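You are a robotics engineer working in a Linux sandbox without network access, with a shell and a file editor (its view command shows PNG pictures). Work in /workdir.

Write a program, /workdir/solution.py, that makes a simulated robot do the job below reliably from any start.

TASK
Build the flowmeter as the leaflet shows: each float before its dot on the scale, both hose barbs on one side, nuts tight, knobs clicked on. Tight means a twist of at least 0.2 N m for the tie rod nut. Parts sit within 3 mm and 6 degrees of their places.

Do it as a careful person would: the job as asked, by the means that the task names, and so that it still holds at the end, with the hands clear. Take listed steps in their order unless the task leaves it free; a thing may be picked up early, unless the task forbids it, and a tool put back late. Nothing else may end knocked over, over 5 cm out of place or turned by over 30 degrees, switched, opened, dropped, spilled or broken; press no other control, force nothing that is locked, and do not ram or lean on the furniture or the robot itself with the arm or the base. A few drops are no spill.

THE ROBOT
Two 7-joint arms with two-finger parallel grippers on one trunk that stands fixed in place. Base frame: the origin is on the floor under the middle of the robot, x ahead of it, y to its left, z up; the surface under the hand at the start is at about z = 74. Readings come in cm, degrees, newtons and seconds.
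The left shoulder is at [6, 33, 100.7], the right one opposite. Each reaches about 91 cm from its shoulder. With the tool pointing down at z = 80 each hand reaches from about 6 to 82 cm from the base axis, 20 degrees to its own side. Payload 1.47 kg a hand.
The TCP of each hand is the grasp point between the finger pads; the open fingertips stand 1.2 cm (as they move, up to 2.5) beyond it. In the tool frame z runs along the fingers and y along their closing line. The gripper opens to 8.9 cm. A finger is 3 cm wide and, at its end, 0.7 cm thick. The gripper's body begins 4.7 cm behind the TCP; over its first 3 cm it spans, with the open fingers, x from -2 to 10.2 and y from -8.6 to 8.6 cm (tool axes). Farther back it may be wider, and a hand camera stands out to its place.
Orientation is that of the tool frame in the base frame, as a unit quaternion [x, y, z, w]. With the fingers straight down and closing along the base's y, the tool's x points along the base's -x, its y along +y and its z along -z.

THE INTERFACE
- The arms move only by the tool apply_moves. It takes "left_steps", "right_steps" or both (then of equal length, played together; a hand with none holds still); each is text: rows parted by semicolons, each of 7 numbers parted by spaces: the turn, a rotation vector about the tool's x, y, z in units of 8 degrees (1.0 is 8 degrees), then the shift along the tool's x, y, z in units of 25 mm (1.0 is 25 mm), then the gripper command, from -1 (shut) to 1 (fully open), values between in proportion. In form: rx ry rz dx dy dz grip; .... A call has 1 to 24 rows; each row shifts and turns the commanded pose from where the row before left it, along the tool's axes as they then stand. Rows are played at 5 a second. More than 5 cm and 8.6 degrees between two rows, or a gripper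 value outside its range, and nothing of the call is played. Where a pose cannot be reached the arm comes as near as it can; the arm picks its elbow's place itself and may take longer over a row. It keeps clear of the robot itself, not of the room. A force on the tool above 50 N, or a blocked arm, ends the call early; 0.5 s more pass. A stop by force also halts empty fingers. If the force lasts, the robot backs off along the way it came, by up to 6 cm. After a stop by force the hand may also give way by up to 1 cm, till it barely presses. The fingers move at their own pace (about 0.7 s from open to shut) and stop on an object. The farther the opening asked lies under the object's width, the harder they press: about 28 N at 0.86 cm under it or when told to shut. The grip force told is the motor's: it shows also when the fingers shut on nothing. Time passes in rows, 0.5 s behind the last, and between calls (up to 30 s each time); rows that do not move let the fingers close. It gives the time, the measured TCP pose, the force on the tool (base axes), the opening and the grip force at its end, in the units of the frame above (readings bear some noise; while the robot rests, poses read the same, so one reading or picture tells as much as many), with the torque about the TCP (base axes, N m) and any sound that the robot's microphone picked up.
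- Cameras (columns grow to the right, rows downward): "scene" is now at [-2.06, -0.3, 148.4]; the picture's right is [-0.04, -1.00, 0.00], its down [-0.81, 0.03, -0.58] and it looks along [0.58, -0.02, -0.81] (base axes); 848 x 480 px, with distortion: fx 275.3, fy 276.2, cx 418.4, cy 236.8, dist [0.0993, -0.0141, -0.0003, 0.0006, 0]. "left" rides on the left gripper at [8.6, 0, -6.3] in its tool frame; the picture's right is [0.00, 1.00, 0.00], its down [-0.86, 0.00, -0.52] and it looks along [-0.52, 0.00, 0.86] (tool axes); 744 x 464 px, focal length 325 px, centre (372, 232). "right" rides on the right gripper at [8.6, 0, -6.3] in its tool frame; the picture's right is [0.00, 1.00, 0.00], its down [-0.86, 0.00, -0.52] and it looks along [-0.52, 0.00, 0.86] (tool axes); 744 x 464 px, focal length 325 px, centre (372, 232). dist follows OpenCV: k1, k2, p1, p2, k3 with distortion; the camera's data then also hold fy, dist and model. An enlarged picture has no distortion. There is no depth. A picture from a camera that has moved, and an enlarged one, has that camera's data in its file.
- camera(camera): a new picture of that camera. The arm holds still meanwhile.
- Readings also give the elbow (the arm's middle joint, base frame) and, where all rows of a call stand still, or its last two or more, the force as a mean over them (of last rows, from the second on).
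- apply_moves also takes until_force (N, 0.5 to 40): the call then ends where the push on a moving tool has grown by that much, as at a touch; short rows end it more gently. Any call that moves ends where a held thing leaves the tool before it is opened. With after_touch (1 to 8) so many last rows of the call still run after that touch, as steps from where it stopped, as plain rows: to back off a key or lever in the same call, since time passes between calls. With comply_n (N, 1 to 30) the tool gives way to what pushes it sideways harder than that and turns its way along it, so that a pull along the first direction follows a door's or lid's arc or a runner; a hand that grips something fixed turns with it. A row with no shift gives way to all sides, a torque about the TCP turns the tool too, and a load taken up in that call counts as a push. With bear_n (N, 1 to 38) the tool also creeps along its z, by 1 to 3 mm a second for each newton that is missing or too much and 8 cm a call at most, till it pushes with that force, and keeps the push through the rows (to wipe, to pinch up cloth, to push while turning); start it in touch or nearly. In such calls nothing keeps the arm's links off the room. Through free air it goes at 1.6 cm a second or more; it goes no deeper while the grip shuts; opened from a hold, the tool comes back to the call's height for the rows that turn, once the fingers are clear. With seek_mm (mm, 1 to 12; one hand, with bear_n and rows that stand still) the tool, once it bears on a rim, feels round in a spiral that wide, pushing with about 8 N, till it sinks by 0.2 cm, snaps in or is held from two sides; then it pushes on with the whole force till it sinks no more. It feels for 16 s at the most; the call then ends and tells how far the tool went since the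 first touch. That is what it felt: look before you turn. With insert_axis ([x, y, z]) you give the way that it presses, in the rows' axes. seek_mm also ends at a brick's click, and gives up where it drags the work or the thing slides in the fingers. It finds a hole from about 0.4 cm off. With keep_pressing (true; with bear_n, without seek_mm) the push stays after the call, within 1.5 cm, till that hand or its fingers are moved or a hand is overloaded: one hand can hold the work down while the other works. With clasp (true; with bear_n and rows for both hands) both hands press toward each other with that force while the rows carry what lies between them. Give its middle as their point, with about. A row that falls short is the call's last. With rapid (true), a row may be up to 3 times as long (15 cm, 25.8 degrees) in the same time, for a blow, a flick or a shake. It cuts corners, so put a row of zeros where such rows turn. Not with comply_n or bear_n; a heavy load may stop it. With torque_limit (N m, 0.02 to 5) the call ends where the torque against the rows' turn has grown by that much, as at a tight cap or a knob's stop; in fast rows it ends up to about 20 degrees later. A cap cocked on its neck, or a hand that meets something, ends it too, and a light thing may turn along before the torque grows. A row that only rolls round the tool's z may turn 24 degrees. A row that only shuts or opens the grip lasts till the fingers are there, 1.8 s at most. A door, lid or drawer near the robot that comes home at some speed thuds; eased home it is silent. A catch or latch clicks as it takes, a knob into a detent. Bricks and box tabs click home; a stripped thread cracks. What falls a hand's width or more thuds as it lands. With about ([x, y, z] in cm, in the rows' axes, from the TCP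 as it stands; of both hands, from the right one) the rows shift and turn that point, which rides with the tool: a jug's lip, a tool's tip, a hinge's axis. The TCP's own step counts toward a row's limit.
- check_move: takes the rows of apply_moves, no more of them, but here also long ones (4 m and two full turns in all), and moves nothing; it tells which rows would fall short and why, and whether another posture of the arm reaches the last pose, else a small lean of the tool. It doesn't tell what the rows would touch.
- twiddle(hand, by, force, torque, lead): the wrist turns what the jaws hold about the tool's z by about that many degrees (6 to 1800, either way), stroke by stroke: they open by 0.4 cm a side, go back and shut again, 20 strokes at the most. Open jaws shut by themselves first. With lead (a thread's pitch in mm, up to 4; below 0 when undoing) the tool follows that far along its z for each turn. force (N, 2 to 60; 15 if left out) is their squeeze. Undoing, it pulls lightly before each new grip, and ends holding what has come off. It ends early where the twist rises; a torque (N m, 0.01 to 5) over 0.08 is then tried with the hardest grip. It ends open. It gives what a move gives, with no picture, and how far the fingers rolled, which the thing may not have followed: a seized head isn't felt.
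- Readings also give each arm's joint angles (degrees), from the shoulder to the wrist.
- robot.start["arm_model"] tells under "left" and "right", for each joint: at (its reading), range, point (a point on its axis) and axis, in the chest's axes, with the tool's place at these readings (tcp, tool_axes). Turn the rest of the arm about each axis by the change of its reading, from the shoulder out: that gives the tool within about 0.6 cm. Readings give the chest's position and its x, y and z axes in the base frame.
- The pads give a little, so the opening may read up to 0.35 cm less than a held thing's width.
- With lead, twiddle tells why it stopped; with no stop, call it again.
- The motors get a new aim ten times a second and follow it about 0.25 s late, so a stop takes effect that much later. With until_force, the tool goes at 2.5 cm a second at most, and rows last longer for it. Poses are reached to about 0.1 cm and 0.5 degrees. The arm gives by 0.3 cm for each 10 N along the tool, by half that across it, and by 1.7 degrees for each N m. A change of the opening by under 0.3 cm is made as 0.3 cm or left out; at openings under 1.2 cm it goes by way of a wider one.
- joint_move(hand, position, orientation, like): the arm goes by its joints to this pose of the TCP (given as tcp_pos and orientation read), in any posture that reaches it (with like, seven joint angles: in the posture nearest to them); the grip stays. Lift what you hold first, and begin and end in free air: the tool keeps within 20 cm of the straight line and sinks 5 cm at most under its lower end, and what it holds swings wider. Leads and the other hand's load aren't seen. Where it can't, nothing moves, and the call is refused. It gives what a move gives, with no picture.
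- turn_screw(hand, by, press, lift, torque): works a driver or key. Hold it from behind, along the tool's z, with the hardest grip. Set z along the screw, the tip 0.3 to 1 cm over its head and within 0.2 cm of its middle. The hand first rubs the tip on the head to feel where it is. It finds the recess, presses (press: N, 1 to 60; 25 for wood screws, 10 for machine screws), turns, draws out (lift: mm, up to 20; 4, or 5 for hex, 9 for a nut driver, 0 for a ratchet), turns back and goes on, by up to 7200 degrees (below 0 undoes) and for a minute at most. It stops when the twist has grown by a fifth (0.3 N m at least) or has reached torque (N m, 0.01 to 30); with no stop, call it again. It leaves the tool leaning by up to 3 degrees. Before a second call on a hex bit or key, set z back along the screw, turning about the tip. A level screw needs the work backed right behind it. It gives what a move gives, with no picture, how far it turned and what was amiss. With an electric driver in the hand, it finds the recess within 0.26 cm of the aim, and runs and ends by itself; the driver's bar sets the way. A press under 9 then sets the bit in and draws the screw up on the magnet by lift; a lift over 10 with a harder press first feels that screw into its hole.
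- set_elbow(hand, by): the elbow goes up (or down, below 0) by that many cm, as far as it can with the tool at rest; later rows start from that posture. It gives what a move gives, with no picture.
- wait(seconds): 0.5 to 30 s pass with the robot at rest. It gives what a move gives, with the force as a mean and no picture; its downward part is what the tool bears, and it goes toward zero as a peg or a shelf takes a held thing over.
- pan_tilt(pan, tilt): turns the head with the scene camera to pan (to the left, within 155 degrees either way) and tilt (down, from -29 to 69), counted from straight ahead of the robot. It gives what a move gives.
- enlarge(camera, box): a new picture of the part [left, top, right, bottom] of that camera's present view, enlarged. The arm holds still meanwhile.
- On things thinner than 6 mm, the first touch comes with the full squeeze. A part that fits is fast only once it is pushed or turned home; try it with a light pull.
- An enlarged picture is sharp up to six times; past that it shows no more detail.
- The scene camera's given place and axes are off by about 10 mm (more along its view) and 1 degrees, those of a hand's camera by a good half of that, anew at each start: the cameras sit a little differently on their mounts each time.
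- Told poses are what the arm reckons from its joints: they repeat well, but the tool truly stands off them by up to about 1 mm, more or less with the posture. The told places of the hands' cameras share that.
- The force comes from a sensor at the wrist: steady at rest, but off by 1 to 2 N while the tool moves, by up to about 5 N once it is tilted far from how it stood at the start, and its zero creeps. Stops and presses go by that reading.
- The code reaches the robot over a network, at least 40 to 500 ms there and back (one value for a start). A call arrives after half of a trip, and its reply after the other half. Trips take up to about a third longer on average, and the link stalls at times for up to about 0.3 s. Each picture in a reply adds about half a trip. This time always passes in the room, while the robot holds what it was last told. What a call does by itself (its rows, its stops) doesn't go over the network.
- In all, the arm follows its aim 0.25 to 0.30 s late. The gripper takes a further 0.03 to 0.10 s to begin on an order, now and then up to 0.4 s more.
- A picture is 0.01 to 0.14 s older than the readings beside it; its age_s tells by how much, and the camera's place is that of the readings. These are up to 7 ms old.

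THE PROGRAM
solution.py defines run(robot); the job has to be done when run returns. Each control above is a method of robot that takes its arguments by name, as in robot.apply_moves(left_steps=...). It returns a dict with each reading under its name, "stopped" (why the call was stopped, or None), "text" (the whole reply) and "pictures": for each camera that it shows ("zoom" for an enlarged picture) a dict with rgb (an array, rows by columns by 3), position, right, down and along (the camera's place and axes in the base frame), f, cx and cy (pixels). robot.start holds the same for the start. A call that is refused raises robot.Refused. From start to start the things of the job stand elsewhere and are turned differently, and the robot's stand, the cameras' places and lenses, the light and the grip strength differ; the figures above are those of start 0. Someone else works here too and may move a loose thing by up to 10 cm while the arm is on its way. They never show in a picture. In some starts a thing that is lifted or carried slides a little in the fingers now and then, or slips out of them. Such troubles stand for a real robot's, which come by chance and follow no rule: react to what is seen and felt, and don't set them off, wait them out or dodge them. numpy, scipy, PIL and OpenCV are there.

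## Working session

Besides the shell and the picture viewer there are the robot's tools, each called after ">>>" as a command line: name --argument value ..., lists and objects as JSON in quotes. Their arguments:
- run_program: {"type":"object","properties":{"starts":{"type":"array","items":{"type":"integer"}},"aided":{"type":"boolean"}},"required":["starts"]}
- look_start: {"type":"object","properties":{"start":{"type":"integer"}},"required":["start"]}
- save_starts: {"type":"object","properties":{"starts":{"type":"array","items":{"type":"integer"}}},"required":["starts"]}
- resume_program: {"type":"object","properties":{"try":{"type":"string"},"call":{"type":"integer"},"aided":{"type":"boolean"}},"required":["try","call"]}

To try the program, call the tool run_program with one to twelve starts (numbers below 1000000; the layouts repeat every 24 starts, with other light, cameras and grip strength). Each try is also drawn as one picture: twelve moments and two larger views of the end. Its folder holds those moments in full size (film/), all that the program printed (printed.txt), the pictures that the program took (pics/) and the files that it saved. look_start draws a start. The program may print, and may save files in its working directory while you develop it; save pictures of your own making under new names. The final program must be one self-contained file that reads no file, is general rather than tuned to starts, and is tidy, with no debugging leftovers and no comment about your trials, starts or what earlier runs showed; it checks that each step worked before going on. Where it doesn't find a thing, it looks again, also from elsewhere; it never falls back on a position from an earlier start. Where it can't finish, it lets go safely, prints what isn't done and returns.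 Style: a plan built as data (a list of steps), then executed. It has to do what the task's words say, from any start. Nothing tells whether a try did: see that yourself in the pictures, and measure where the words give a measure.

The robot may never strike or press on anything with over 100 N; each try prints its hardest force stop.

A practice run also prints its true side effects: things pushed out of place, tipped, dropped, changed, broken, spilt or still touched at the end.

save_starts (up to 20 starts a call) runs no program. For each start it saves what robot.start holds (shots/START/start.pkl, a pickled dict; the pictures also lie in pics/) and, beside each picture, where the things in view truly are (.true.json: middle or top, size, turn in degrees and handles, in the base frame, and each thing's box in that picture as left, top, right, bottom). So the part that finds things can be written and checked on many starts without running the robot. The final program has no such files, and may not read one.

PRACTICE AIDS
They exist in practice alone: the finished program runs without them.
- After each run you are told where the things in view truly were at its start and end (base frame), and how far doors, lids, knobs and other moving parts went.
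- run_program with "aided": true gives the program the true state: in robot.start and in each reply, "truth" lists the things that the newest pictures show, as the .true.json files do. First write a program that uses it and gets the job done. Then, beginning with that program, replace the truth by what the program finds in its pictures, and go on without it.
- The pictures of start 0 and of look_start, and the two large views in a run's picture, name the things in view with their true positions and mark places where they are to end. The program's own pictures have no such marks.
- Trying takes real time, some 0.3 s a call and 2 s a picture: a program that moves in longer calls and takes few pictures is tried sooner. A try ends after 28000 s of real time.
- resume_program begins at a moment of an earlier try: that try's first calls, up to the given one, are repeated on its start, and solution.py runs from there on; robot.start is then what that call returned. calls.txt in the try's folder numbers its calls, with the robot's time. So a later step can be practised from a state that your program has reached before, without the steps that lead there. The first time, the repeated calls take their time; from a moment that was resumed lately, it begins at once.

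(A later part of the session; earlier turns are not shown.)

>>> run_program --starts '[24,32,33,36,41,45,26,28,31,38,40,46]'

```text
start 24: the program ran to its end; ended at 1449 s after 591 calls; force stops 0; side effects: none; picture: runs/015_start24/film.png
truly, at the start (base frame, cm): flowmeter base middle [53.4, -3.0, 82.2], turned 98.0 degrees; seal cup middle [51.4, 14.8, 75.1], turned 8.0 degrees; flow tube middle [55.0, 34.0, 80.7], turned -90.0 degrees; blue float middle [40.9, 15.5, 74.6], turned 176.0 degrees; float stop middle [43.8, 42.3, 74.9], turned 173.0 degrees; seal cup middle [45.4, -44.9, 75.1], turned -74.0 degrees; flow tube middle [55.0, 27.5, 80.7], turned -90.0 degrees; red float middle [66.9, 10.1, 75.1], turned 125.0 degrees; float stop middle [35.4, 19.1, 74.9], turned -151.0 degrees; seal cup middle [74.4, -32.5, 75.1], turned -170.0 degrees; flow tube middle [55.0, 21.0, 80.7], turned -90.0 degrees; gold float middle [64.9, 17.5, 75.1], turned 0.0 degrees; float stop middle [63.9, 28.5, 74.9], turned -160.0 degrees; scale plate middle [51.5, -24.0, 79.9], turned -61.0 degrees; tube guard middle [46.6, -26.7, 79.9], turned -61.0 degrees; valve block middle [40.7, -0.5, 75.9], turned -94.0 degrees
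truly, at the end (base frame, cm): flowmeter base middle [53.4, -3.0, 82.2], turned 98.0 degrees; seal cup middle [53.0, 0.3, 77.3], turned 139.0 degrees; flow tube middle [53.0, 0.3, 81.8], turned -142.0 degrees; blue float middle [54.1, -7.1, 80.3], turned -21.0 degrees; float stop middle [53.6, -3.5, 87.3], turned 106.0 degrees; seal cup middle [54.1, -7.2, 77.3], turned 38.0 degrees; flow tube middle [53.6, -3.5, 81.8], turned -126.0 degrees; red float middle [53.5, -3.5, 80.3], turned 113.0 degrees; float stop middle [53.1, 0.3, 87.3], turned -172.0 degrees; seal cup middle [53.5, -3.5, 77.3], turned -120.0 degrees; flow tube middle [54.1, -7.2, 81.8], turned -6.0 degrees; gold float middle [53.0, 0.4, 80.3], turned 8.0 degrees; float stop middle [54.1, -7.3, 87.3], turned 163.0 degrees; scale plate middle [50.8, -3.8, 81.5], turned 99.0 degrees; tube guard middle [56.2, -3.0, 81.5], turned 98.0 degrees; valve block middle [53.4, -2.5, 89.2], turned 98.0 degrees
[357 734s] valve block: the valve block does not go in
[415 834s] valve block: the valve block does not go in
[591 1449s] The flowmeter is built.
[591 1449s] END cpu 206

start 32: the program ran to its end; ended at 1199 s after 492 calls; force stops 0; side effects: none; picture: runs/015_start32/film.png
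truly, at the start (base frame, cm): flowmeter base middle [61.9, -0.9, 82.2], turned -94.0 degrees; seal cup middle [73.4, -3.3, 75.1], turned 54.0 degrees; flow tube middle [59.7, 31.4, 80.7], turned -87.0 degrees; blue float middle [50.7, 11.4, 75.1], turned -6.0 degrees; float stop middle [67.6, 13.9, 74.9], turned -93.0 degrees; seal cup middle [50.2, -32.0, 75.1], turned 96.0 degrees; flow tube middle [60.1, 24.9, 80.7], turned -87.0 degrees; red float middle [38.4, -5.3, 75.1], turned 109.0 degrees; float stop middle [69.2, 22.6, 74.9], turned 137.0 degrees; seal cup middle [41.9, -36.9, 75.1], turned 151.0 degrees; flow tube middle [60.5, 18.4, 80.7], turned -87.0 degrees; gold float middle [38.4, 2.4, 75.1], turned -110.0 degrees; float stop middle [56.7, -17.5, 74.9], turned -30.0 degrees; scale plate middle [69.6, -32.4, 79.9], turned -85.0 degrees; tube guard middle [64.0, -32.9, 79.9], turned -85.0 degrees; valve block middle [43.3, -2.2, 75.9], turned -95.0 degrees
truly, at the end (base frame, cm): flowmeter base middle [58.9, -1.1, 82.2], turned -75.0 degrees; seal cup middle [59.8, -4.3, 77.3], turned -27.0 degrees; flow tube middle [57.9, 3.0, 81.8], turned -165.0 degrees; blue float middle [58.0, 3.1, 80.3], turned 35.0 degrees; float stop middle [58.9, -0.6, 87.3], turned -98.0 degrees; seal cup middle [57.9, 3.1, 77.3], turned 62.0 degrees; flow tube middle [58.9, -0.5, 81.8], turned -151.0 degrees; red float middle [58.9, -0.6, 80.3], turned 121.0 degrees; float stop middle [58.0, 3.0, 87.3], turned 107.0 degrees; seal cup middle [58.8, -0.6, 77.3], turned 179.0 degrees; flow tube middle [59.8, -4.3, 81.8], turned -121.0 degrees; gold float middle [59.9, -4.3, 80.3], turned -114.0 degrees; float stop middle [59.8, -4.2, 87.3], turned 60.0 degrees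; scale plate middle [61.4, 0.0, 81.5], turned -75.0 degrees; tube guard middle [56.2, -1.3, 81.5], turned -75.0 degrees; valve block middle [59.1, -1.6, 89.2], turned -75.0 degrees
[367 841s] nut 2: the fingers did not close on the nut
[370 848s] nut 2: the nut is not where it was
[492 1199s] The flowmeter is built.
[492 1199s] END cpu 144

start 33: the program ran to its end; ended at 686 s after 300 calls; force stops 0; side effects: fm seal2 on the floor; picture: runs/015_start33/film.png
truly, at the start (base frame, cm): flowmeter base middle [63.7, -11.9, 82.2], turned 89.0 degrees; seal cup middle [58.3, -34.1, 75.1], turned 65.0 degrees; flow tube middle [65.0, 24.0, 80.7], turned -90.0 degrees; blue float middle [71.0, 2.9, 75.1], turned -59.0 degrees; float stop middle [63.7, 32.9, 74.9], turned -88.0 degrees; seal cup middle [51.1, -6.6, 75.1], turned -157.0 degrees; flow tube middle [65.0, 17.5, 80.7], turned -90.0 degrees; red float middle [43.6, 14.4, 75.1], turned 14.0 degrees; float stop middle [76.2, -4.2, 74.9], turned -76.0 degrees; seal cup middle [57.6, -48.5, 75.1], turned 164.0 degrees; flow tube middle [65.0, 11.0, 80.7], turned -90.0 degrees; gold float middle [61.7, 5.6, 75.1], turned -125.0 degrees; float stop middle [53.9, 32.8, 74.9], turned 155.0 degrees; scale plate middle [75.0, -32.7, 79.9], turned -70.0 degrees; tube guard middle [69.8, -34.6, 79.9], turned -70.0 degrees; valve block middle [44.9, -16.1, 75.9], turned -95.0 degrees
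truly, at the end (base frame, cm): flowmeter base middle [58.6, -11.3, 82.2], turned 109.0 degrees; seal cup middle [58.7, -11.7, 77.3], turned 65.0 degrees; flow tube middle [65.0, 24.0, 80.7], turned -90.0 degrees; blue float middle [71.0, 2.9, 75.1], turned -59.0 degrees; float stop middle [63.7, 32.9, 74.9], turned -88.0 degrees; seal cup middle [49.1, -25.6, 1.1], turned 139.0 degrees; flow tube middle [65.0, 17.5, 80.7], turned -90.0 degrees; red float middle [43.6, 14.4, 75.1], turned 14.0 degrees; float stop middle [76.2, -4.2, 74.9], turned -76.0 degrees; seal cup middle [59.9, -15.4, 77.3], turned -28.0 degrees; flow tube middle [65.0, 11.0, 80.7], turned -90.0 degrees; gold float middle [61.7, 5.6, 75.1], turned -125.0 degrees; float stop middle [53.9, 32.8, 74.9], turned 155.0 degrees; scale plate middle [75.0, -32.7, 79.9], turned -70.0 degrees; tube guard middle [69.8, -34.6, 79.9], turned -70.0 degrees; valve block middle [44.9, -16.1, 75.9], turned -95.0 degrees
[29 57s] base within reach: the right hand did not arrive: stopped in row 21 (right hand): the held thing left the tool; the commanded pose is now the measured one
[83 166s] seal cup 2: the right hand did not arrive: stopped in row 8 (right hand): the held thing left the tool; the commanded pose is now the measured one
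[133 282s] seal cup 3: no seal cup is to be found
[166 360s] seal cup 3: no seal cup is to be found
[200 440s] seal cup 3: no seal cup is to be found
[233 515s] seal cup 3: no seal cup is to be found
[265 593s] seal cup 3: no seal cup is to be found
[299 677s] seal cup 3: no seal cup is to be found
[300 686s] Not done: seal cup 3, flow tube 1, flow tube 2, flow tube 3, float 1, float 2, float 3, float stop 1, float stop 2, float stop 3, tube guard, scale plate, valve block, nut 1, nut 2, knob 1, knob 2, knob 3, stand back
[300 686s] END cpu 200

start 36: the program ran to its end; ended at 1447 s after 536 calls; force stops 0; side effects: none; picture: runs/015_start36/film.png
truly, at the start (base frame, cm): flowmeter base middle [64.2, 9.5, 82.2], turned 84.0 degrees; seal cup middle [46.0, -32.5, 75.1], turned -112.0 degrees; flow tube middle [65.0, 39.0, 80.7], turned -90.0 degrees; blue float middle [72.7, 27.5, 75.1], turned -143.0 degrees; float stop middle [55.2, 18.1, 74.9], turned 115.0 degrees; seal cup middle [51.5, -10.5, 75.1], turned 79.0 degrees; flow tube middle [65.0, 32.5, 80.7], turned -90.0 degrees; red float middle [61.8, -7.1, 75.1], turned -38.0 degrees; float stop middle [45.4, 47.4, 74.9], turned 133.0 degrees; seal cup middle [63.9, -14.9, 75.1], turned 49.0 degrees; flow tube middle [65.0, 26.0, 80.7], turned -90.0 degrees; gold float middle [43.8, 11.8, 75.1], turned -68.0 degrees; float stop middle [42.2, 20.4, 74.9], turned -129.0 degrees; scale plate middle [72.9, -24.2, 79.9], turned -59.0 degrees; tube guard middle [68.2, -27.1, 79.9], turned -59.0 degrees; valve block middle [50.7, 3.5, 75.9], turned -80.0 degrees
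truly, at the end (base frame, cm): flowmeter base middle [58.7, 6.0, 82.2], turned 54.0 degrees; seal cup middle [58.4, 5.5, 77.3], turned -81.0 degrees; flow tube middle [60.6, 8.7, 81.8], turned -80.0 degrees; blue float middle [56.2, 2.5, 80.3], turned -178.0 degrees; seal cup middle [56.2, 2.5, 77.3], turned -105.0 degrees; flow tube middle [56.2, 2.5, 81.8], turned -51.0 degrees; red float middle [58.6, 5.6, 80.3], turned -16.0 degrees; seal cup middle [60.6, 8.7, 77.3], turned 93.0 degrees; flow tube middle [58.5, 5.5, 81.8], turned -111.0 degrees; gold float middle [60.5, 8.6, 80.3], turned -110.0 degrees; scale plate middle [56.1, 7.1, 81.5], turned 54.0 degrees; tube guard middle [60.5, 3.9, 81.5], turned 54.0 degrees; valve block middle [59.0, 6.3, 89.2], turned 54.0 degrees; tie rod nut middle [63.1, 12.1, 90.4], turned 74.0 degrees; tie rod nut middle [53.7, -0.9, 90.4], turned -29.0 degrees; valve knob middle [56.2, 2.4, 91.0], turned -113.0 degrees
[536 1446s] The flowmeter is built.
[536 1446s] END cpu 156

start 41: the program ran to its end; ended at 1478 s after 496 calls; force stops 0; side effects: none; picture: runs/015_start41/film.png
truly, at the start (base frame, cm): flowmeter base middle [46.6, -7.8, 82.2], turned -90.0 degrees; seal cup middle [34.3, -30.9, 75.1], turned 90.0 degrees; flow tube middle [46.8, 25.4, 80.7], turned -92.0 degrees; blue float middle [42.3, 5.6, 75.1], turned -96.0 degrees; float stop middle [56.8, 32.3, 74.9], turned -76.0 degrees; seal cup middle [61.2, -14.4, 75.1], turned -47.0 degrees; flow tube middle [46.6, 18.9, 80.7], turned -92.0 degrees; red float middle [37.4, 7.0, 75.1], turned -88.0 degrees; float stop middle [27.8, 33.5, 74.9], turned 138.0 degrees; seal cup middle [46.2, -24.3, 75.1], turned -43.0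 degrees; flow tube middle [46.3, 12.4, 80.7], turned -92.0 degrees; gold float middle [34.7, 41.0, 75.1], turned 11.0 degrees; float stop middle [59.6, -3.0, 74.9], turned 68.0 degrees; scale plate middle [61.7, -26.0, 79.9], turned -100.0 degrees; tube guard middle [56.2, -25.0, 79.9], turned -100.0 degrees; valve block middle [34.7, -12.4, 75.9], turned 95.0 degrees
truly, at the end (base frame, cm): flowmeter base middle [46.6, -7.8, 82.2], turned -90.0 degrees; seal cup middle [46.7, -11.1, 77.3], turned 91.0 degrees; flow tube middle [46.7, -11.1, 81.8], turned -105.0 degrees; blue float middle [46.7, -3.6, 80.3], turned 154.0 degrees; seal cup middle [46.7, -3.5, 77.3], turned 149.0 degrees; flow tube middle [46.7, -7.3, 81.8], turned -119.0 degrees; red float middle [46.7, -7.2, 80.3], turned -89.0 degrees; seal cup middle [46.6, -7.3, 77.3], turned 93.0 degrees; flow tube middle [46.7, -3.5, 81.8], turned -150.0 degrees; gold float middle [46.7, -11.1, 80.3], turned -78.0 degrees; scale plate middle [49.3, -7.4, 81.5], turned -90.0 degrees; tube guard middle [43.9, -7.4, 81.5], turned -90.0 degrees; valve block middle [46.7, -8.3, 89.2], turned -90.0 degrees; tie rod nut middle [46.6, 0.7, 90.4], turned -141.0 degrees; tie rod nut middle [46.7, -15.3, 90.4], turned 156.0 degrees; valve knob middle [46.7, -11.1, 91.0], turned -153.0 degrees
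[224 544s] float stop 3: the float stop is not where it was
[233 568s] float stop 3: the fingers did not close on the float stop
[236 576s] float stop 3: the float stop is not where it was
[496 1478s] The flowmeter is built.
[496 1478s] END cpu 161

start 45: the program ran to its end; ended at 1494 s after 549 calls; force stops 0; side effects: none; picture: runs/015_start45/film.png
truly, at the start (base frame, cm): flowmeter base middle [80.3, -5.9, 82.2], turned -79.0 degrees; seal cup middle [57.6, -21.0, 75.1], turned -138.0 degrees; flow tube middle [74.1, 28.6, 80.7], turned -90.0 degrees; blue float middle [57.1, 35.1, 75.1], turned 32.0 degrees; float stop middle [54.6, 18.1, 74.9], turned 157.0 degrees; seal cup middle [59.1, -7.7, 75.1], turned 125.0 degrees; flow tube middle [74.1, 22.1, 80.7], turned -90.0 degrees; red float middle [76.3, 36.5, 75.1], turned -126.0 degrees; float stop middle [57.2, -13.1, 74.9], turned -146.0 degrees; seal cup middle [68.2, -44.7, 75.1], turned 35.0 degrees; flow tube middle [74.1, 15.6, 80.7], turned -90.0 degrees; gold float middle [80.7, 29.3, 75.1], turned 42.0 degrees; float stop middle [65.6, 34.7, 74.9], turned -22.0 degrees; scale plate middle [79.5, -29.7, 79.9], turned -98.0 degrees; tube guard middle [74.0, -28.9, 79.9], turned -98.0 degrees; valve block middle [60.8, 4.6, 75.9], turned 23.0 degrees
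truly, at the end (base frame, cm): flowmeter base middle [63.3, -8.7, 82.2], turned -67.0 degrees; seal cup middle [63.1, -8.3, 77.3], turned -112.0 degrees; flow tube middle [61.6, -4.7, 81.8], turned -156.0 degrees; blue float middle [61.7, -4.8, 80.3], turned -13.0 degrees; seal cup middle [64.6, -11.7, 77.3], turned 69.0 degrees; flow tube middle [63.1, -8.3, 81.8], turned -142.0 degrees; red float middle [63.1, -8.4, 80.3], turned -180.0 degrees; seal cup middle [61.6, -4.7, 77.3], turned 174.0 degrees; flow tube middle [64.5, -11.7, 81.8], turned -142.0 degrees; gold float middle [64.6, -11.6, 80.3], turned 8.0 degrees; scale plate middle [65.6, -7.2, 81.5], turned -67.0 degrees; tube guard middle [60.6, -9.4, 81.5], turned -67.0 degrees; valve block middle [63.5, -9.2, 89.2], turned -67.0 degrees; tie rod nut middle [59.9, -0.9, 90.4], turned -57.0 degrees; tie rod nut middle [66.2, -15.6, 90.4], turned -124.0 degrees; valve knob middle [64.6, -11.7, 91.0], turned -1.0 degrees
[549 1494s] The flowmeter is built.
[549 1494s] END cpu 156

start 26: the program ran to its end; ended at 872 s after 422 calls; force stops 0; side effects: none; picture: runs/015_start26/film.png
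truly, at the start (base frame, cm): flowmeter base middle [61.3, 1.3, 82.2], turned -4.0 degrees; seal cup middle [51.0, 10.7, 75.1], turned -175.0 degrees; flow tube middle [54.4, 43.9, 80.7], turned -91.0 degrees; blue float middle [33.8, 34.4, 75.1], turned -45.0 degrees; float stop middle [61.6, 18.9, 74.9], turned -86.0 degrees; seal cup middle [70.6, -13.4, 75.1], turned -168.0 degrees; flow tube middle [54.2, 37.4, 80.7], turned -91.0 degrees; red float middle [61.0, 49.2, 75.1], turned -52.0 degrees; float stop middle [63.1, 11.6, 74.9], turned 56.0 degrees; seal cup middle [39.0, -8.2, 75.1], turned 172.0 degrees; flow tube middle [54.0, 30.9, 80.7], turned -91.0 degrees; gold float middle [50.1, 23.7, 75.1], turned 149.0 degrees; float stop middle [59.9, 23.8, 74.9], turned 179.0 degrees; scale plate middle [64.8, -17.5, 79.9], turned -92.0 degrees; tube guard middle [59.2, -17.3, 79.9], turned -92.0 degrees; valve block middle [37.3, 14.4, 75.9], turned -96.0 degrees
truly, at the end (base frame, cm): flowmeter base middle [54.1, 2.4, 82.2], turned 0.0 degrees; seal cup middle [49.8, 2.5, 77.3], turned -131.0 degrees; flow tube middle [57.4, 2.5, 81.8], turned -150.0 degrees; blue float middle [49.8, 2.5, 80.3], turned -87.0 degrees; float stop middle [57.5, 2.5, 87.3], turned -102.0 degrees; seal cup middle [57.4, 2.5, 77.3], turned 106.0 degrees; flow tube middle [49.8, 2.5, 81.8], turned -104.0 degrees; red float middle [53.7, 2.5, 80.3], turned -69.0 degrees; float stop middle [49.8, 2.4, 87.3], turned 43.0 degrees; seal cup middle [53.6, 2.4, 77.3], turned -167.0 degrees; flow tube middle [53.6, 2.4, 81.8], turned -137.0 degrees; gold float middle [57.5, 2.6, 80.3], turned 149.0 degrees; float stop middle [53.6, 2.5, 87.3], turned 134.0 degrees; scale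 plate middle [53.6, 11.6, 74.9], turned -1.0 degrees; tube guard middle [53.5, -0.2, 81.5], turned 0.0 degrees; valve block middle [37.3, 14.4, 75.9], turned -96.0 degrees
[105 227s] seal cup 3: the seal cup has slipped out of the fingers
[366 739s] scale plate: the scale plate does not sit right
[372 754s] scale plate: the fingers met something on their way down to the scale plate
[378 766s] scale plate: the fingers met something on their way down to the scale plate
[390 798s] scale plate: the fingers met something on their way down to the scale plate
[396 811s] scale plate: the fingers met something on their way down to the scale plate
[416 854s] scale plate: the right hand did not arrive: stopped in row 1 (right hand): the held thing left the tool; the commanded pose is now the measured one
[422 872s] Not done: scale plate, valve block, nut 1, nut 2, knob 1, knob 2, knob 3, stand back
[422 872s] END cpu 145

start 28: the program ran to its end; ended at 1308 s after 541 calls; force stops 0; side effects: none; picture: runs/015_start28/film.png
truly, at the start (base frame, cm): flowmeter base middle [67.8, 7.9, 82.2], turned -119.0 degrees; seal cup middle [79.0, -22.9, 75.1], turned 155.0 degrees; flow tube middle [62.1, 39.6, 80.7], turned -91.0 degrees; blue float middle [52.7, 16.2, 75.1], turned 87.0 degrees; float stop middle [74.7, 24.2, 74.9], turned -64.0 degrees; seal cup middle [47.2, -32.4, 75.1], turned 153.0 degrees; flow tube middle [61.9, 33.1, 80.7], turned -91.0 degrees; red float middle [53.0, 21.5, 75.1], turned -157.0 degrees; float stop middle [83.6, 22.0, 74.9], turned -168.0 degrees; seal cup middle [72.5, -39.4, 75.1], turned 87.0 degrees; flow tube middle [61.8, 26.6, 80.7], turned -91.0 degrees; gold float middle [46.3, 20.0, 75.1], turned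 138.0 degrees; float stop middle [59.1, 52.6, 74.9], turned -125.0 degrees; scale plate middle [69.8, -14.1, 79.9], turned -56.0 degrees; tube guard middle [65.2, -17.2, 79.9], turned -56.0 degrees; valve block middle [48.0, 5.2, 75.9], turned -88.0 degrees
truly, at the end (base frame, cm): flowmeter base middle [56.4, 6.3, 82.2], turned -151.0 degrees; seal cup middle [53.6, 4.7, 77.3], turned -113.0 degrees; seal cup middle [60.2, 8.4, 77.3], turned -16.0 degrees; flow tube middle [53.6, 4.7, 81.8], turned -121.0 degrees; seal cup middle [56.9, 6.6, 77.3], turned -106.0 degrees; flow tube middle [57.0, 6.6, 81.8], turned -106.0 degrees; scale plate middle [58.1, 4.2, 81.5], turned -151.0 degrees; tube guard middle [55.5, 8.9, 81.5], turned -151.0 degrees; valve block middle [56.0, 6.0, 89.2], turned -151.0 degrees; tie rod nut middle [63.9, 10.4, 90.4], turned 103.0 degrees; tie rod nut middle [49.9, 2.7, 90.4], turned 91.0 degrees; valve knob middle [60.2, 8.3, 91.0], turned -36.0 degrees; valve knob middle [53.6, 4.7, 91.0], turned -32.0 degrees; valve knob middle [56.9, 6.5, 91.0], turned -52.0 degrees
[541 1308s] The flowmeter is built.
[541 1308s] END cpu 152

start 31: the program ran to its end; ended at 478 s after 182 calls; force stops 0; side effects: none; picture: runs/015_start31/film.png
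truly, at the start (base frame, cm): flowmeter base middle [70.1, 2.5, 82.2], turned -169.0 degrees; seal cup middle [54.9, -6.3, 75.1], turned 178.0 degrees; flow tube middle [63.5, 28.3, 80.7], turned -95.0 degrees; blue float middle [71.6, 36.0, 75.1], turned -44.0 degrees; float stop middle [76.4, 17.4, 74.9], turned -89.0 degrees; seal cup middle [73.8, -14.0, 75.1], turned -45.0 degrees; flow tube middle [62.9, 21.9, 80.7], turned -95.0 degrees; red float middle [70.0, 39.2, 75.1], turned 106.0 degrees; float stop middle [44.3, 37.3, 74.9], turned -51.0 degrees; seal cup middle [83.7, -31.4, 75.1], turned 0.0 degrees; flow tube middle [62.4, 15.4, 80.7], turned -95.0 degrees; gold float middle [72.5, 29.6, 75.1], turned 155.0 degrees; float stop middle [41.5, 24.4, 74.9], turned 57.0 degrees; scale plate middle [68.7, -26.9, 79.9], turned -93.0 degrees; tube guard middle [63.1, -26.7, 79.9], turned -93.0 degrees; valve block middle [46.8, -6.4, 75.9], turned -72.0 degrees
truly, at the end (base frame, cm): flowmeter base middle [54.5, 3.7, 82.2], turned 177.0 degrees; seal cup middle [58.8, 3.2, 78.3], turned 157.0 degrees; flow tube middle [63.5, 28.3, 80.7], turned -95.0 degrees; blue float middle [71.6, 36.0, 75.1], turned -44.0 degrees; float stop middle [76.4, 17.4, 74.9], turned -89.0 degrees; seal cup middle [54.3, -40.4, 75.1], turned 15.0 degrees; flow tube middle [62.9, 21.9, 80.7], turned -95.0 degrees; red float middle [70.0, 39.2, 75.1], turned 106.0 degrees; float stop middle [44.3, 37.3, 74.9], turned -51.0 degrees; seal cup middle [83.7, -31.4, 75.1], turned 0.0 degrees; flow tube middle [62.4, 15.4, 80.7], turned -95.0 degrees; gold float middle [72.5, 29.6, 75.1], turned 155.0 degrees; float stop middle [41.5, 24.4, 74.9], turned 57.0 degrees; scale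 plate middle [68.7, -26.9, 79.9], turned -93.0 degrees; tube guard middle [63.1, -26.7, 79.9], turned -93.0 degrees; valve block middle [48.3, -18.7, 75.9], turned -90.0 degrees
[87 242s] seal cup 1: the left hand did not arrive: stopped in row 9 (left hand): the held thing left the tool; the commanded pose is now the measured one
[113 314s] seal cup 1: the right hand did not arrive: it fell short
[115 319s] seal cup 1: the right hand did not arrive: it fell short
[133 365s] seal cup 1: the right hand did not arrive: it fell short
[135 371s] seal cup 1: the right hand did not arrive: it fell short
[172 453s] seal cup 1: the right hand did not arrive: it fell short
[182 478s] Not done: seal cup 1, seal cup 2, seal cup 3, flow tube 1, flow tube 2, flow tube 3, float 1, float 2, float 3, float stop 1, float stop 2, float stop 3, tube guard, scale plate, valve block, nut 1, nut 2, knob 1, knob 2, knob 3, stand back
[182 478s] END cpu 95

start 38: the program ran to its end; ended at 1446 s after 525 calls; force stops 0; side effects: none; picture: runs/015_start38/film.png
truly, at the start (base frame, cm): flowmeter base middle [69.1, -4.3, 82.2], turned -10.0 degrees; seal cup middle [63.5, -52.0, 75.1], turned 88.0 degrees; flow tube middle [66.9, 24.0, 80.7], turned -90.0 degrees; blue float middle [49.3, -11.2, 75.1], turned -18.0 degrees; float stop middle [76.6, 17.2, 74.9], turned -93.0 degrees; seal cup middle [78.6, -35.0, 75.1], turned 77.0 degrees; flow tube middle [66.9, 17.5, 80.7], turned -90.0 degrees; red float middle [54.1, 35.6, 75.1], turned 1.0 degrees; float stop middle [43.6, 22.6, 74.9], turned -68.0 degrees; seal cup middle [60.6, -35.8, 75.1], turned -80.0 degrees; flow tube middle [66.9, 11.0, 80.7], turned -90.0 degrees; gold float middle [53.6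, 31.1, 75.1], turned -158.0 degrees; float stop middle [69.6, -14.2, 74.9], turned -114.0 degrees; scale plate middle [78.0, -23.2, 79.9], turned -67.0 degrees; tube guard middle [72.9, -25.4, 79.9], turned -67.0 degrees; valve block middle [46.1, 7.2, 75.9], turned 98.0 degrees
truly, at the end (base frame, cm): flowmeter base middle [55.3, -10.0, 82.2], turned 25.0 degrees; seal cup middle [51.4, -11.8, 77.3], turned -95.0 degrees; flow tube middle [51.4, -11.8, 81.8], turned -65.0 degrees; blue float middle [51.4, -11.8, 80.3], turned -44.0 degrees; float stop middle [58.3, -8.5, 87.3], turned -82.0 degrees; seal cup middle [58.2, -8.5, 77.3], turned 100.0 degrees; flow tube middle [54.9, -10.2, 81.8], turned -79.0 degrees; red float middle [54.9, -10.1, 80.3], turned -12.0 degrees; float stop middle [51.4, -11.8, 87.3], turned -89.0 degrees; seal cup middle [54.9, -10.2, 77.3], turned -72.0 degrees; flow tube middle [58.3, -8.6, 81.8], turned -125.0 degrees; gold float middle [58.2, -8.5, 80.3], turned 162.0 degrees; float stop middle [54.9, -10.2, 87.3], turned -178.0 degrees; scale plate middle [53.7, -7.7, 81.5], turned 25.0 degrees; tube guard middle [55.9, -12.6, 81.5], turned 25.0 degrees; valve block middle [55.8, -9.7, 89.2], turned 25.0 degrees
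[228 518s] float 3: what seemed a gold float is a nut
[525 1446s] The flowmeter is built.
[525 1446s] END cpu 171

start 40: the program ran to its end; ended at 1106 s after 430 calls; force stops 0; side effects: none; picture: runs/015_start40/film.png
truly, at the start (base frame, cm): flowmeter base middle [49.7, -42.0, 82.2], turned -127.0 degrees; seal cup middle [30.1, -79.0, 75.1], turned 90.0 degrees; flow tube middle [80.9, -18.6, 80.7], turned -135.0 degrees; blue float middle [35.6, -35.3, 75.1], turned -148.0 degrees; float stop middle [63.3, -6.1, 74.9], turned 167.0 degrees; seal cup middle [14.5, -62.6, 75.1], turned 47.0 degrees; flow tube middle [76.3, -23.2, 80.7], turned -135.0 degrees; red float middle [69.7, -41.3, 75.1], turned 53.0 degrees; float stop middle [65.1, -46.8, 74.9], turned -154.0 degrees; seal cup middle [51.4, -57.0, 75.1], turned -29.0 degrees; flow tube middle [71.7, -27.8, 80.7], turned -135.0 degrees; gold float middle [49.2, -22.9, 75.1], turned 60.0 degrees; float stop middle [55.5, -60.0, 74.9], turned -71.0 degrees; scale plate middle [34.8, -60.5, 79.9], turned -115.0 degrees; tube guard middle [29.7, -58.1, 79.9], turned -115.0 degrees; valve block middle [43.2, -34.4, 75.9], turned -135.0 degrees
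truly, at the end (base frame, cm): flowmeter base middle [49.6, -42.0, 82.2], turned -127.0 degrees; seal cup middle [52.2, -38.5, 77.3], turned 24.0 degrees; flow tube middle [47.7, -44.5, 81.8], turned 98.0 degrees; blue float middle [52.3, -38.5, 80.3], turned 178.0 degrees; float stop middle [47.7, -44.6, 87.3], turned 130.0 degrees; seal cup middle [47.7, -44.6, 77.3], turned 128.0 degrees; flow tube middle [50.0, -41.6, 81.8], turned 98.0 degrees; red float middle [50.1, -41.5, 80.3], turned 48.0 degrees; float stop middle [52.2, -38.5, 87.3], turned -172.0 degrees; seal cup middle [49.9, -41.6, 77.3], turned -52.0 degrees; flow tube middle [52.2, -38.5, 81.8], turned -156.0 degrees; gold float middle [47.7, -44.6, 80.3], turned 8.0 degrees; scale plate middle [52.1, -43.3, 81.5], turned -127.0 degrees; tube guard middle [47.7, -40.0, 81.5], turned -126.0 degrees; valve block middle [49.3, -42.4, 89.2], turned -126.0 degrees; tie rod nut middle [54.7, -35.1, 90.4], turned 140.0 degrees
[345 958s] knob 1: the knob is not where it was
[430 1106s] The flowmeter is built.
[430 1106s] END cpu 139

start 46: the program ran to its end; ended at 893 s after 367 calls; force stops 0; side effects: none; picture: runs/015_start46/film.png
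truly, at the start (base frame, cm): flowmeter base middle [67.8, -4.4, 82.2], turned -28.0 degrees; seal cup middle [52.6, -31.5, 75.1], turned 47.0 degrees; flow tube middle [64.2, 23.2, 80.7], turned -88.0 degrees; blue float middle [54.4, 35.6, 75.1], turned 43.0 degrees; float stop middle [79.9, 10.0, 74.9], turned -84.0 degrees; seal cup middle [70.7, -50.8, 75.1], turned -123.0 degrees; flow tube middle [64.4, 16.7, 80.7], turned -88.0 degrees; red float middle [75.9, 17.6, 75.1], turned -1.0 degrees; float stop middle [78.0, 23.6, 74.9], turned -67.0 degrees; seal cup middle [63.3, -18.6, 75.1], turned -113.0 degrees; flow tube middle [64.6, 10.2, 80.7], turned -88.0 degrees; gold float middle [47.4, 29.5, 75.1], turned -155.0 degrees; float stop middle [81.4, 17.3, 74.9], turned 175.0 degrees; scale plate middle [74.6, -40.0, 79.9], turned -108.0 degrees; tube guard middle [69.3, -38.3, 79.9], turned -108.0 degrees; valve block middle [43.9, -5.6, 75.9], turned -95.0 degrees
truly, at the end (base frame, cm): flowmeter base middle [56.2, -7.2, 82.2], turned 10.0 degrees; seal cup middle [55.7, -7.3, 77.3], turned 86.0 degrees; flow tube middle [52.0, -8.0, 81.9], turned -72.0 degrees; blue float middle [58.5, 17.6, 76.6], turned 29.0 degrees; float stop middle [79.9, 10.0, 74.9], turned -84.0 degrees; seal cup middle [59.4, -6.7, 77.3], turned -114.0 degrees; flow tube middle [55.7, -7.4, 81.9], turned -110.0 degrees; red float middle [75.9, 17.6, 75.1], turned -1.0 degrees; float stop middle [78.0, 23.6, 74.9], turned -67.0 degrees; seal cup middle [52.0, -8.0, 77.3], turned 103.0 degrees; flow tube middle [59.5, -6.7, 81.8], turned -125.0 degrees; gold float middle [47.4, 29.5, 75.1], turned -155.0 degrees; float stop middle [81.4, 17.3, 74.9], turned 175.0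 degrees; scale plate middle [74.6, -40.0, 79.9], turned -108.0 degrees; tube guard middle [69.3, -38.3, 79.9], turned -108.0 degrees; valve block middle [49.0, -52.3, 75.9], turned -90.0 degrees
[173 383s] float 1: the left hand did not arrive: stopped in row 11 (left hand): the held thing left the tool; the commanded pose is now the measured one
[209 473s] float 1: no blue float is to be found
[249 572s] float 1: no blue float is to be found
[289 678s] float 1: no blue float is to be found
[327 783s] float 1: no blue float is to be found
[365 884s] float 1: no blue float is to be found
[367 893s] Not done: float 1, float 2, float 3, float stop 1, float stop 2, float stop 3, tube guard, scale plate, valve block, nut 1, nut 2, knob 1, knob 2, knob 3, stand back
[367 893s] END cpu 203
```

```bash
cd /workdir && cp -r src old/src_015; head -60 runs/015_start33/log.txt | cut -c1-230; echo; cat runs/015_start31/log.txt | cut -c1-230
```

```text
== look round  call 0  t 0 cpu 0
   [6 5s] locate leaflet sup 0.77/221 1
   [6 5s] locate rack sup 0.32/906 sup 0.46/927 sup 0.73/941 sup 0.51/872 1
   [6 5s] locate base sup 0.68/1034 sup 0.35/1105 sup 0.32/1093 2.0
   [6 5s] locate stand sup 0.64/610 sup 0.09/283 sup 0.17/215 0.89
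   [6 5s] locate valve block sup 0.79/613 -1.0
== base within reach  call 6  t 5 cpu 5
   [6 5s] tow -8.0 -60.0 2.0 right 15.000000000000018
   [11 22s] refit base sup 0.92/866 [ 0.05 -0.1  -0.01] rot [ 0.1 -0.1 -0.2]
   [14 28s] grip tie rod 1.76 28.0 [ 0.7  0.1 -0.1]
   [18 34s] refit base sup 0.91/905 [ 0.19  0.11 -0.03] rot [ 0.1  0.1 -0.2]
   [21 41s] examine seal cup sup 0.97/292 [51.08 -6.7  73.99] rot [0. 0. 0.]
   [21 41s] plan right seal cup cost 0.6 lean 0/0 pick [51.08 -6.7  76.71] hdg 150/90 hold [0.   0.   2.72] to [ 53.5  -59.25  76.72]
   [27 49s] grip seal cup 1.93 27.8 [ 0.5 -0.4  0. ]
   [29 57s]   robot: ['heard: thud, thud', 'stopped in row 21 (right hand): the held thing left the tool; the commanded pose is now the measured one']
!! [29 57s] base within reach: the right hand did not arrive: stopped in row 21 (right hand): the held thing left the tool; the commanded pose is now the measured one
   [30 58s]   robot: ['heard: thud, thud']
   [46 87s] tow 8.0 90.0 8.0 right 22.529031290934025
   [48 96s] refit base sup 0.98/517 [-0.09  0.01  0.04] rot [-0.1 -0.  -0.1]
   [54 104s] grip tie rod 1.76 27.6 [ 0.7 -0.6  0.2]
   [58 113s] refit base sup 0.98/530 [0.01 0.06 0.02] rot [ 0.1  0.  -0.6]
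== seal cup 1  call 58  t 113 cpu 26
   [60 119s] examine seal cup sup 0.97/271 [ 57.57 -48.49  74.  ] rot [0. 0. 0.]
   [60 119s] plan right seal cup cost 5.4 lean 23/23 pick [ 57.49 -48.19  78.18] hdg -75/94 hold [1.89 0.   3.74] to [ 59.93 -15.67  80.74]
   [63 125s] grip seal cup 1.93 27.5 [ 0.1 -0.1  2.6]
   [68 136s] hold seal cup sup 0.98/534 [-0.03 -0.03  0.01] rot [-0.7 -0.1 -0. ]
   [68 136s] hold seal cup sup 0.98/534 [-0.03 -0.03  0.01] rot [-0.7 -0.1 -0. ]
   [68 136s] refit base sup 0.99/1543 [-0.08  0.03 -0.03] rot [ 0.1 -0.  -0.1]
   [71 145s]   felt [-0.05 -0.06 -0.04] [ 0.  -0.1  0. ]
   [74 148s] verify seal cup sup 0.98/298 [ 0.04 -0.02 -0.  ] rot [ 0.1 -0.   0. ]
== seal cup 2  call 74  t 148 cpu 32
   [76 153s] examine seal cup sup 0.97/308 [ 58.24 -34.16  73.97] rot [0. 0. 0.]
   [76 153s] plan right seal cup cost 2.2 lean 7/7 pick [ 58.29 -34.11  77.92] hdg 45/79 hold [-0.59  0.    3.91] to [ 58.71 -11.77  80.48]
   [81 161s] grip seal cup 1.88 27.9 [-0.3 -0.3  2. ]
   [83 166s]   robot: ['heard: thud', 'stopped in row 8 (right hand): the held thing left the tool; the commanded pose is now the measured one']
!! [83 166s] seal cup 2: the right hand did not arrive: stopped in row 8 (right hand): the held thing left the tool; the commanded pose is now the measured one
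   [103 222s] examine seal cup sup 0.97/283 [ 58.71 -31.06  73.97] rot [0. 0. 0.]
   [103 222s] plan right seal cup cost 2.3 lean 8/8 pick [ 58.66 -31.01  77.92] hdg -45/-41 hold [0.59 0.   3.91] to [ 58.68 -11.66  80.49]
   [107 228s] grip seal cup 1.85 27.9 [0.  0.3 2.3]
   [111 235s] hold seal cup sup 0.96/578 [-0.06 -0.02  0.05] rot [-0.6 -0.2 -0. ]
   [111 235s] hold seal cup sup 0.96/578 [-0.06 -0.02  0.05] rot [-0.6 -0.2  0. ]
   [111 235s] refit base sup 0.96/1937 [-0.01  0.07  0.01] rot [-0.2  0.  -0. ]
   [113 242s]   felt [-0.    0.04  0.  ] [0.4 0.4 0.7]
   [116 245s] verify seal cup sup 0.96/302 [ 0.04  0.   -0.03] rot [ 0.  -0.1  0. ]
== seal cup 3  call 116  t 245 cpu 53
!! [133 282s] seal cup 3: no seal cup is to be found
!! [166 360s] seal cup 3: no seal cup is to be found
!! [200 440s] seal cup 3: no seal cup is to be found
!! [233 515s] seal cup 3: no seal cup is to be found
!! [265 593s] seal cup 3: no seal cup is to be found
!! [299 677s] seal cup 3: no seal cup is to be found
!! [300 686s] Not done: seal cup 3, flow tube 1, flow tube 2, flow tube 3, float 1, float 2, float 3, float stop 1, float stop 2, float stop 3, tube guard, scale plate, valve block, nut 1, nut 2, knob 1, knob 2, knob 3, stand back
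!! [300 686s] END cpu 200

== look round  call 0  t 0 cpu 0
   [6 7s] locate leaflet sup 0.61/200 sup 0.30/196 sup 0.32/270 1
   [6 7s] locate rack sup 0.41/960 sup 0.79/926 sup 0.44/789 sup 0.38/846 1
   [6 7s] locate base sup 0.73/676 -2.0
   [6 7s] locate stand sup 0.38/472 sup 0.35/475 sup 0.36/794 0.0
   [6 7s] locate valve block sup 0.62/649 sup 0.47/652 sup 0.44/652 -1.17
   [11 29s] locate stand sup 0.36/763 sup 0.31/721 sup 0.27/812 0.0
   [13 35s] locate stand sup 0.74/1597 2.11
== base within reach  call 25  t 74 cpu 25
   [27 87s] refit valve block sup 0.94/421 [-0.07 -0.04  0.  ] rot [-0.  0.  0.]
   [27 87s] plan right valve block cost 0.6 lean 0/0 pick [46.48 -5.41 76.78] hdg 108/90 hold [0.   0.   2.78] to [ 48.25 -17.74  76.78]
   [30 95s] grip valve block 3.21 27.8 [-0.6  0.2  0.3]
   [34 100s] hold valve block sup 0.89/702 [ 0.1  -0.   -0.01] rot [0.2 0.4 0. ]
   [34 100s] hold valve block sup 0.90/702 [ 0.11 -0.    0.  ] rot [0.2 0.3 0. ]
   [39 112s]   felt [-0.    0.01 -0.02] [0.  0.2 0.5]
   [47 135s] examine knob sup 0.94/147 [53.49  9.42 73.99] rot [0. 0. 0.]
   [47 135s] plan left knob cost 0.6 lean 0/0 pick [53.49  9.42 76.7 ] hdg -75/-30 hold [0.   0.   2.71] to [55.   41.25 76.71]
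   [51 145s] grip knob 2.0 28.1 [ 0.1 -0.1  0.1]
   [55 152s] hold knob sup 0.97/317 [ 0.08  0.   -0.05] rot [-0.3 -0.   0. ]
   [55 152s] hold knob sup 0.97/317 [ 0.08  0.   -0.05] rot [-0.3 -0.   0. ]
   [57 159s]   felt [-0.   -0.04 -0.07] [-0.3 -0.1  0. ]
   [59 163s] tow 8.0 -60.0 4.0 left 22.500000000000018
   [61 171s] refit base sup 0.81/698 [-0.14 -0.07 -0.01] rot [-0.1  0.1 -0. ]
   [64 179s] grip tie rod 1.76 28.2 [ 0.4 -0.5 -0.1]
   [68 188s] refit base sup 0.79/778 [-0.13  0.02  0.01] rot [ 0.1  0.  -0.3]
   [68 188s] tow 8.0 0.0 14.0 left 15.018436814709183
   [70 194s] refit base sup 0.85/1076 [ 0.04 -0.11 -0.11] rot [-0.2 -0.1 -0.1]
   [75 206s] grip tie rod 1.76 28.2 [ 1.3 -0.7 -0.4]
   [80 220s] refit base sup 0.88/1064 [-0.08  0.07  0.01] rot [ 0.   0.1 -3.3]
== seal cup 1  call 80  t 220 cpu 42
   [82 227s] examine seal cup sup 0.96/272 [54.89 -6.17 73.91] rot [0. 0. 0.]
   [82 227s] plan left seal cup cost 5.4 lean 23/23 pick [55.11 -5.95 78.09] hdg -135/-168 hold [1.89 0.   3.74] to [59.22  3.72 80.64]
   [85 235s] grip seal cup 1.84 27.8 [ 0.4 -0.2  1.2]
   [87 242s]   robot: ['stopped in row 9 (left hand): the held thing left the tool; the commanded pose is now the measured one']
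!! [87 242s] seal cup 1: the left hand did not arrive: stopped in row 9 (left hand): the held thing left the tool; the commanded pose is now the measured one
   [105 292s] examine seal cup sup 0.96/308 [ 73.75 -14.01  73.99] rot [0. 0. 0.]
   [105 292s] plan right seal cup cost 5.9 lean 15/15 pick [ 74.3  -14.01  78.07] hdg -0/27 hold [-1.59  0.    3.8 ] to [59.26  3.75 80.54]
   [108 300s] grip seal cup 1.84 28.1 [-0.8  0.4  1.7]
   [112 308s] hold seal cup sup 0.90/649 [ 0.   -0.    0.07] rot [-0.  -0.7 -0. ]
   [112 308s] hold seal cup sup 0.90/649 [ 0.   -0.    0.07] rot [-0.  -0.7 -0. ]
   [112 308s] refit base sup 0.89/1425 [-0.07  0.08  0.2 ] rot [0.4 0.1 0.2]
!! [113 314s] seal cup 1: the right hand did not arrive: it fell short
!! [115 319s] seal cup 1: the right hand did not arrive: it fell short
   [132 358s] hold seal cup sup 0.91/623 [0.08 0.01 0.15] rot [0.1 2.3 0. ]
   [132 358s] hold seal cup sup 0.91/623 [0.08 0.01 0.15] rot [0.1 2.3 0. ]
   [132 358s] refit base sup 0.91/1408 [ 0.02 -0.    0.01] rot [-0.2  0.2  0.1]
!! [133 365s] seal cup 1: the right hand did not arrive: it fell short
!! [135 371s] seal cup 1: the right hand did not arrive: it fell short
   [154 411s] hold seal cup sup 0.93/606 [-0.18 -0.01  0.09] rot [-0.1  4.4 -0. ]
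   [154 411s] hold seal cup sup 0.93/606 [-0.18 -0.01  0.1 ] rot [-0.1  4.4  0. ]
   [157 419s]   felt [0.   0.02 0.04] [ 0.1 -0.1  0.2]
   [161 428s] examine seal cup sup 0.96/269 [ 54.21 -40.44  73.95] rot [0. 0. 0.]
   [161 428s] plan right seal cup cost 5.5 lean 23/23 pick [ 53.91 -40.53  78.08] hdg 15/147 hold [1.87 0.   3.69] to [59.11  3.38 80.81]
   [167 438s] grip seal cup 1.89 27.8 [0.3 0.6 1.1]
   [171 448s] hold seal cup sup 0.89/533 [-0.01 -0.02  0.07] rot [-0.3  0.3 -0. ]
   [171 448s] hold seal cup sup 0.89/533 [ 0.   -0.02  0.07] rot [-0.3  0.3  0. ]
   [171 448s] refit base sup 0.92/1727 [ 0.04  0.05 -0.  ] rot [ 0.1 -0.4  0. ]
!! [172 453s] seal cup 1: the right hand did not arrive: it fell short
   [176 460s] hold seal cup sup 0.98/526 [ 0.05 -0.   -0.02] rot [-0.1 -0.4 -0. ]
   [176 460s] hold seal cup sup 0.98/526 [ 0.05 -0.   -0.02] rot [-0.1 -0.4 -0. ]
   [178 467s]   felt [0.06 0.   0.01] [-0.1 -0.1 -0.3]
!! [182 478s] Not done: seal cup 1, seal cup 2, seal cup 3, flow tube 1, flow tube 2, flow tube 3, float 1, float 2, float 3, float stop 1, float stop 2, float stop 3, tube guard, scale plate, valve block, nut 1, nut 2, knob 1, kn
!! [182 478s] END cpu 95
```

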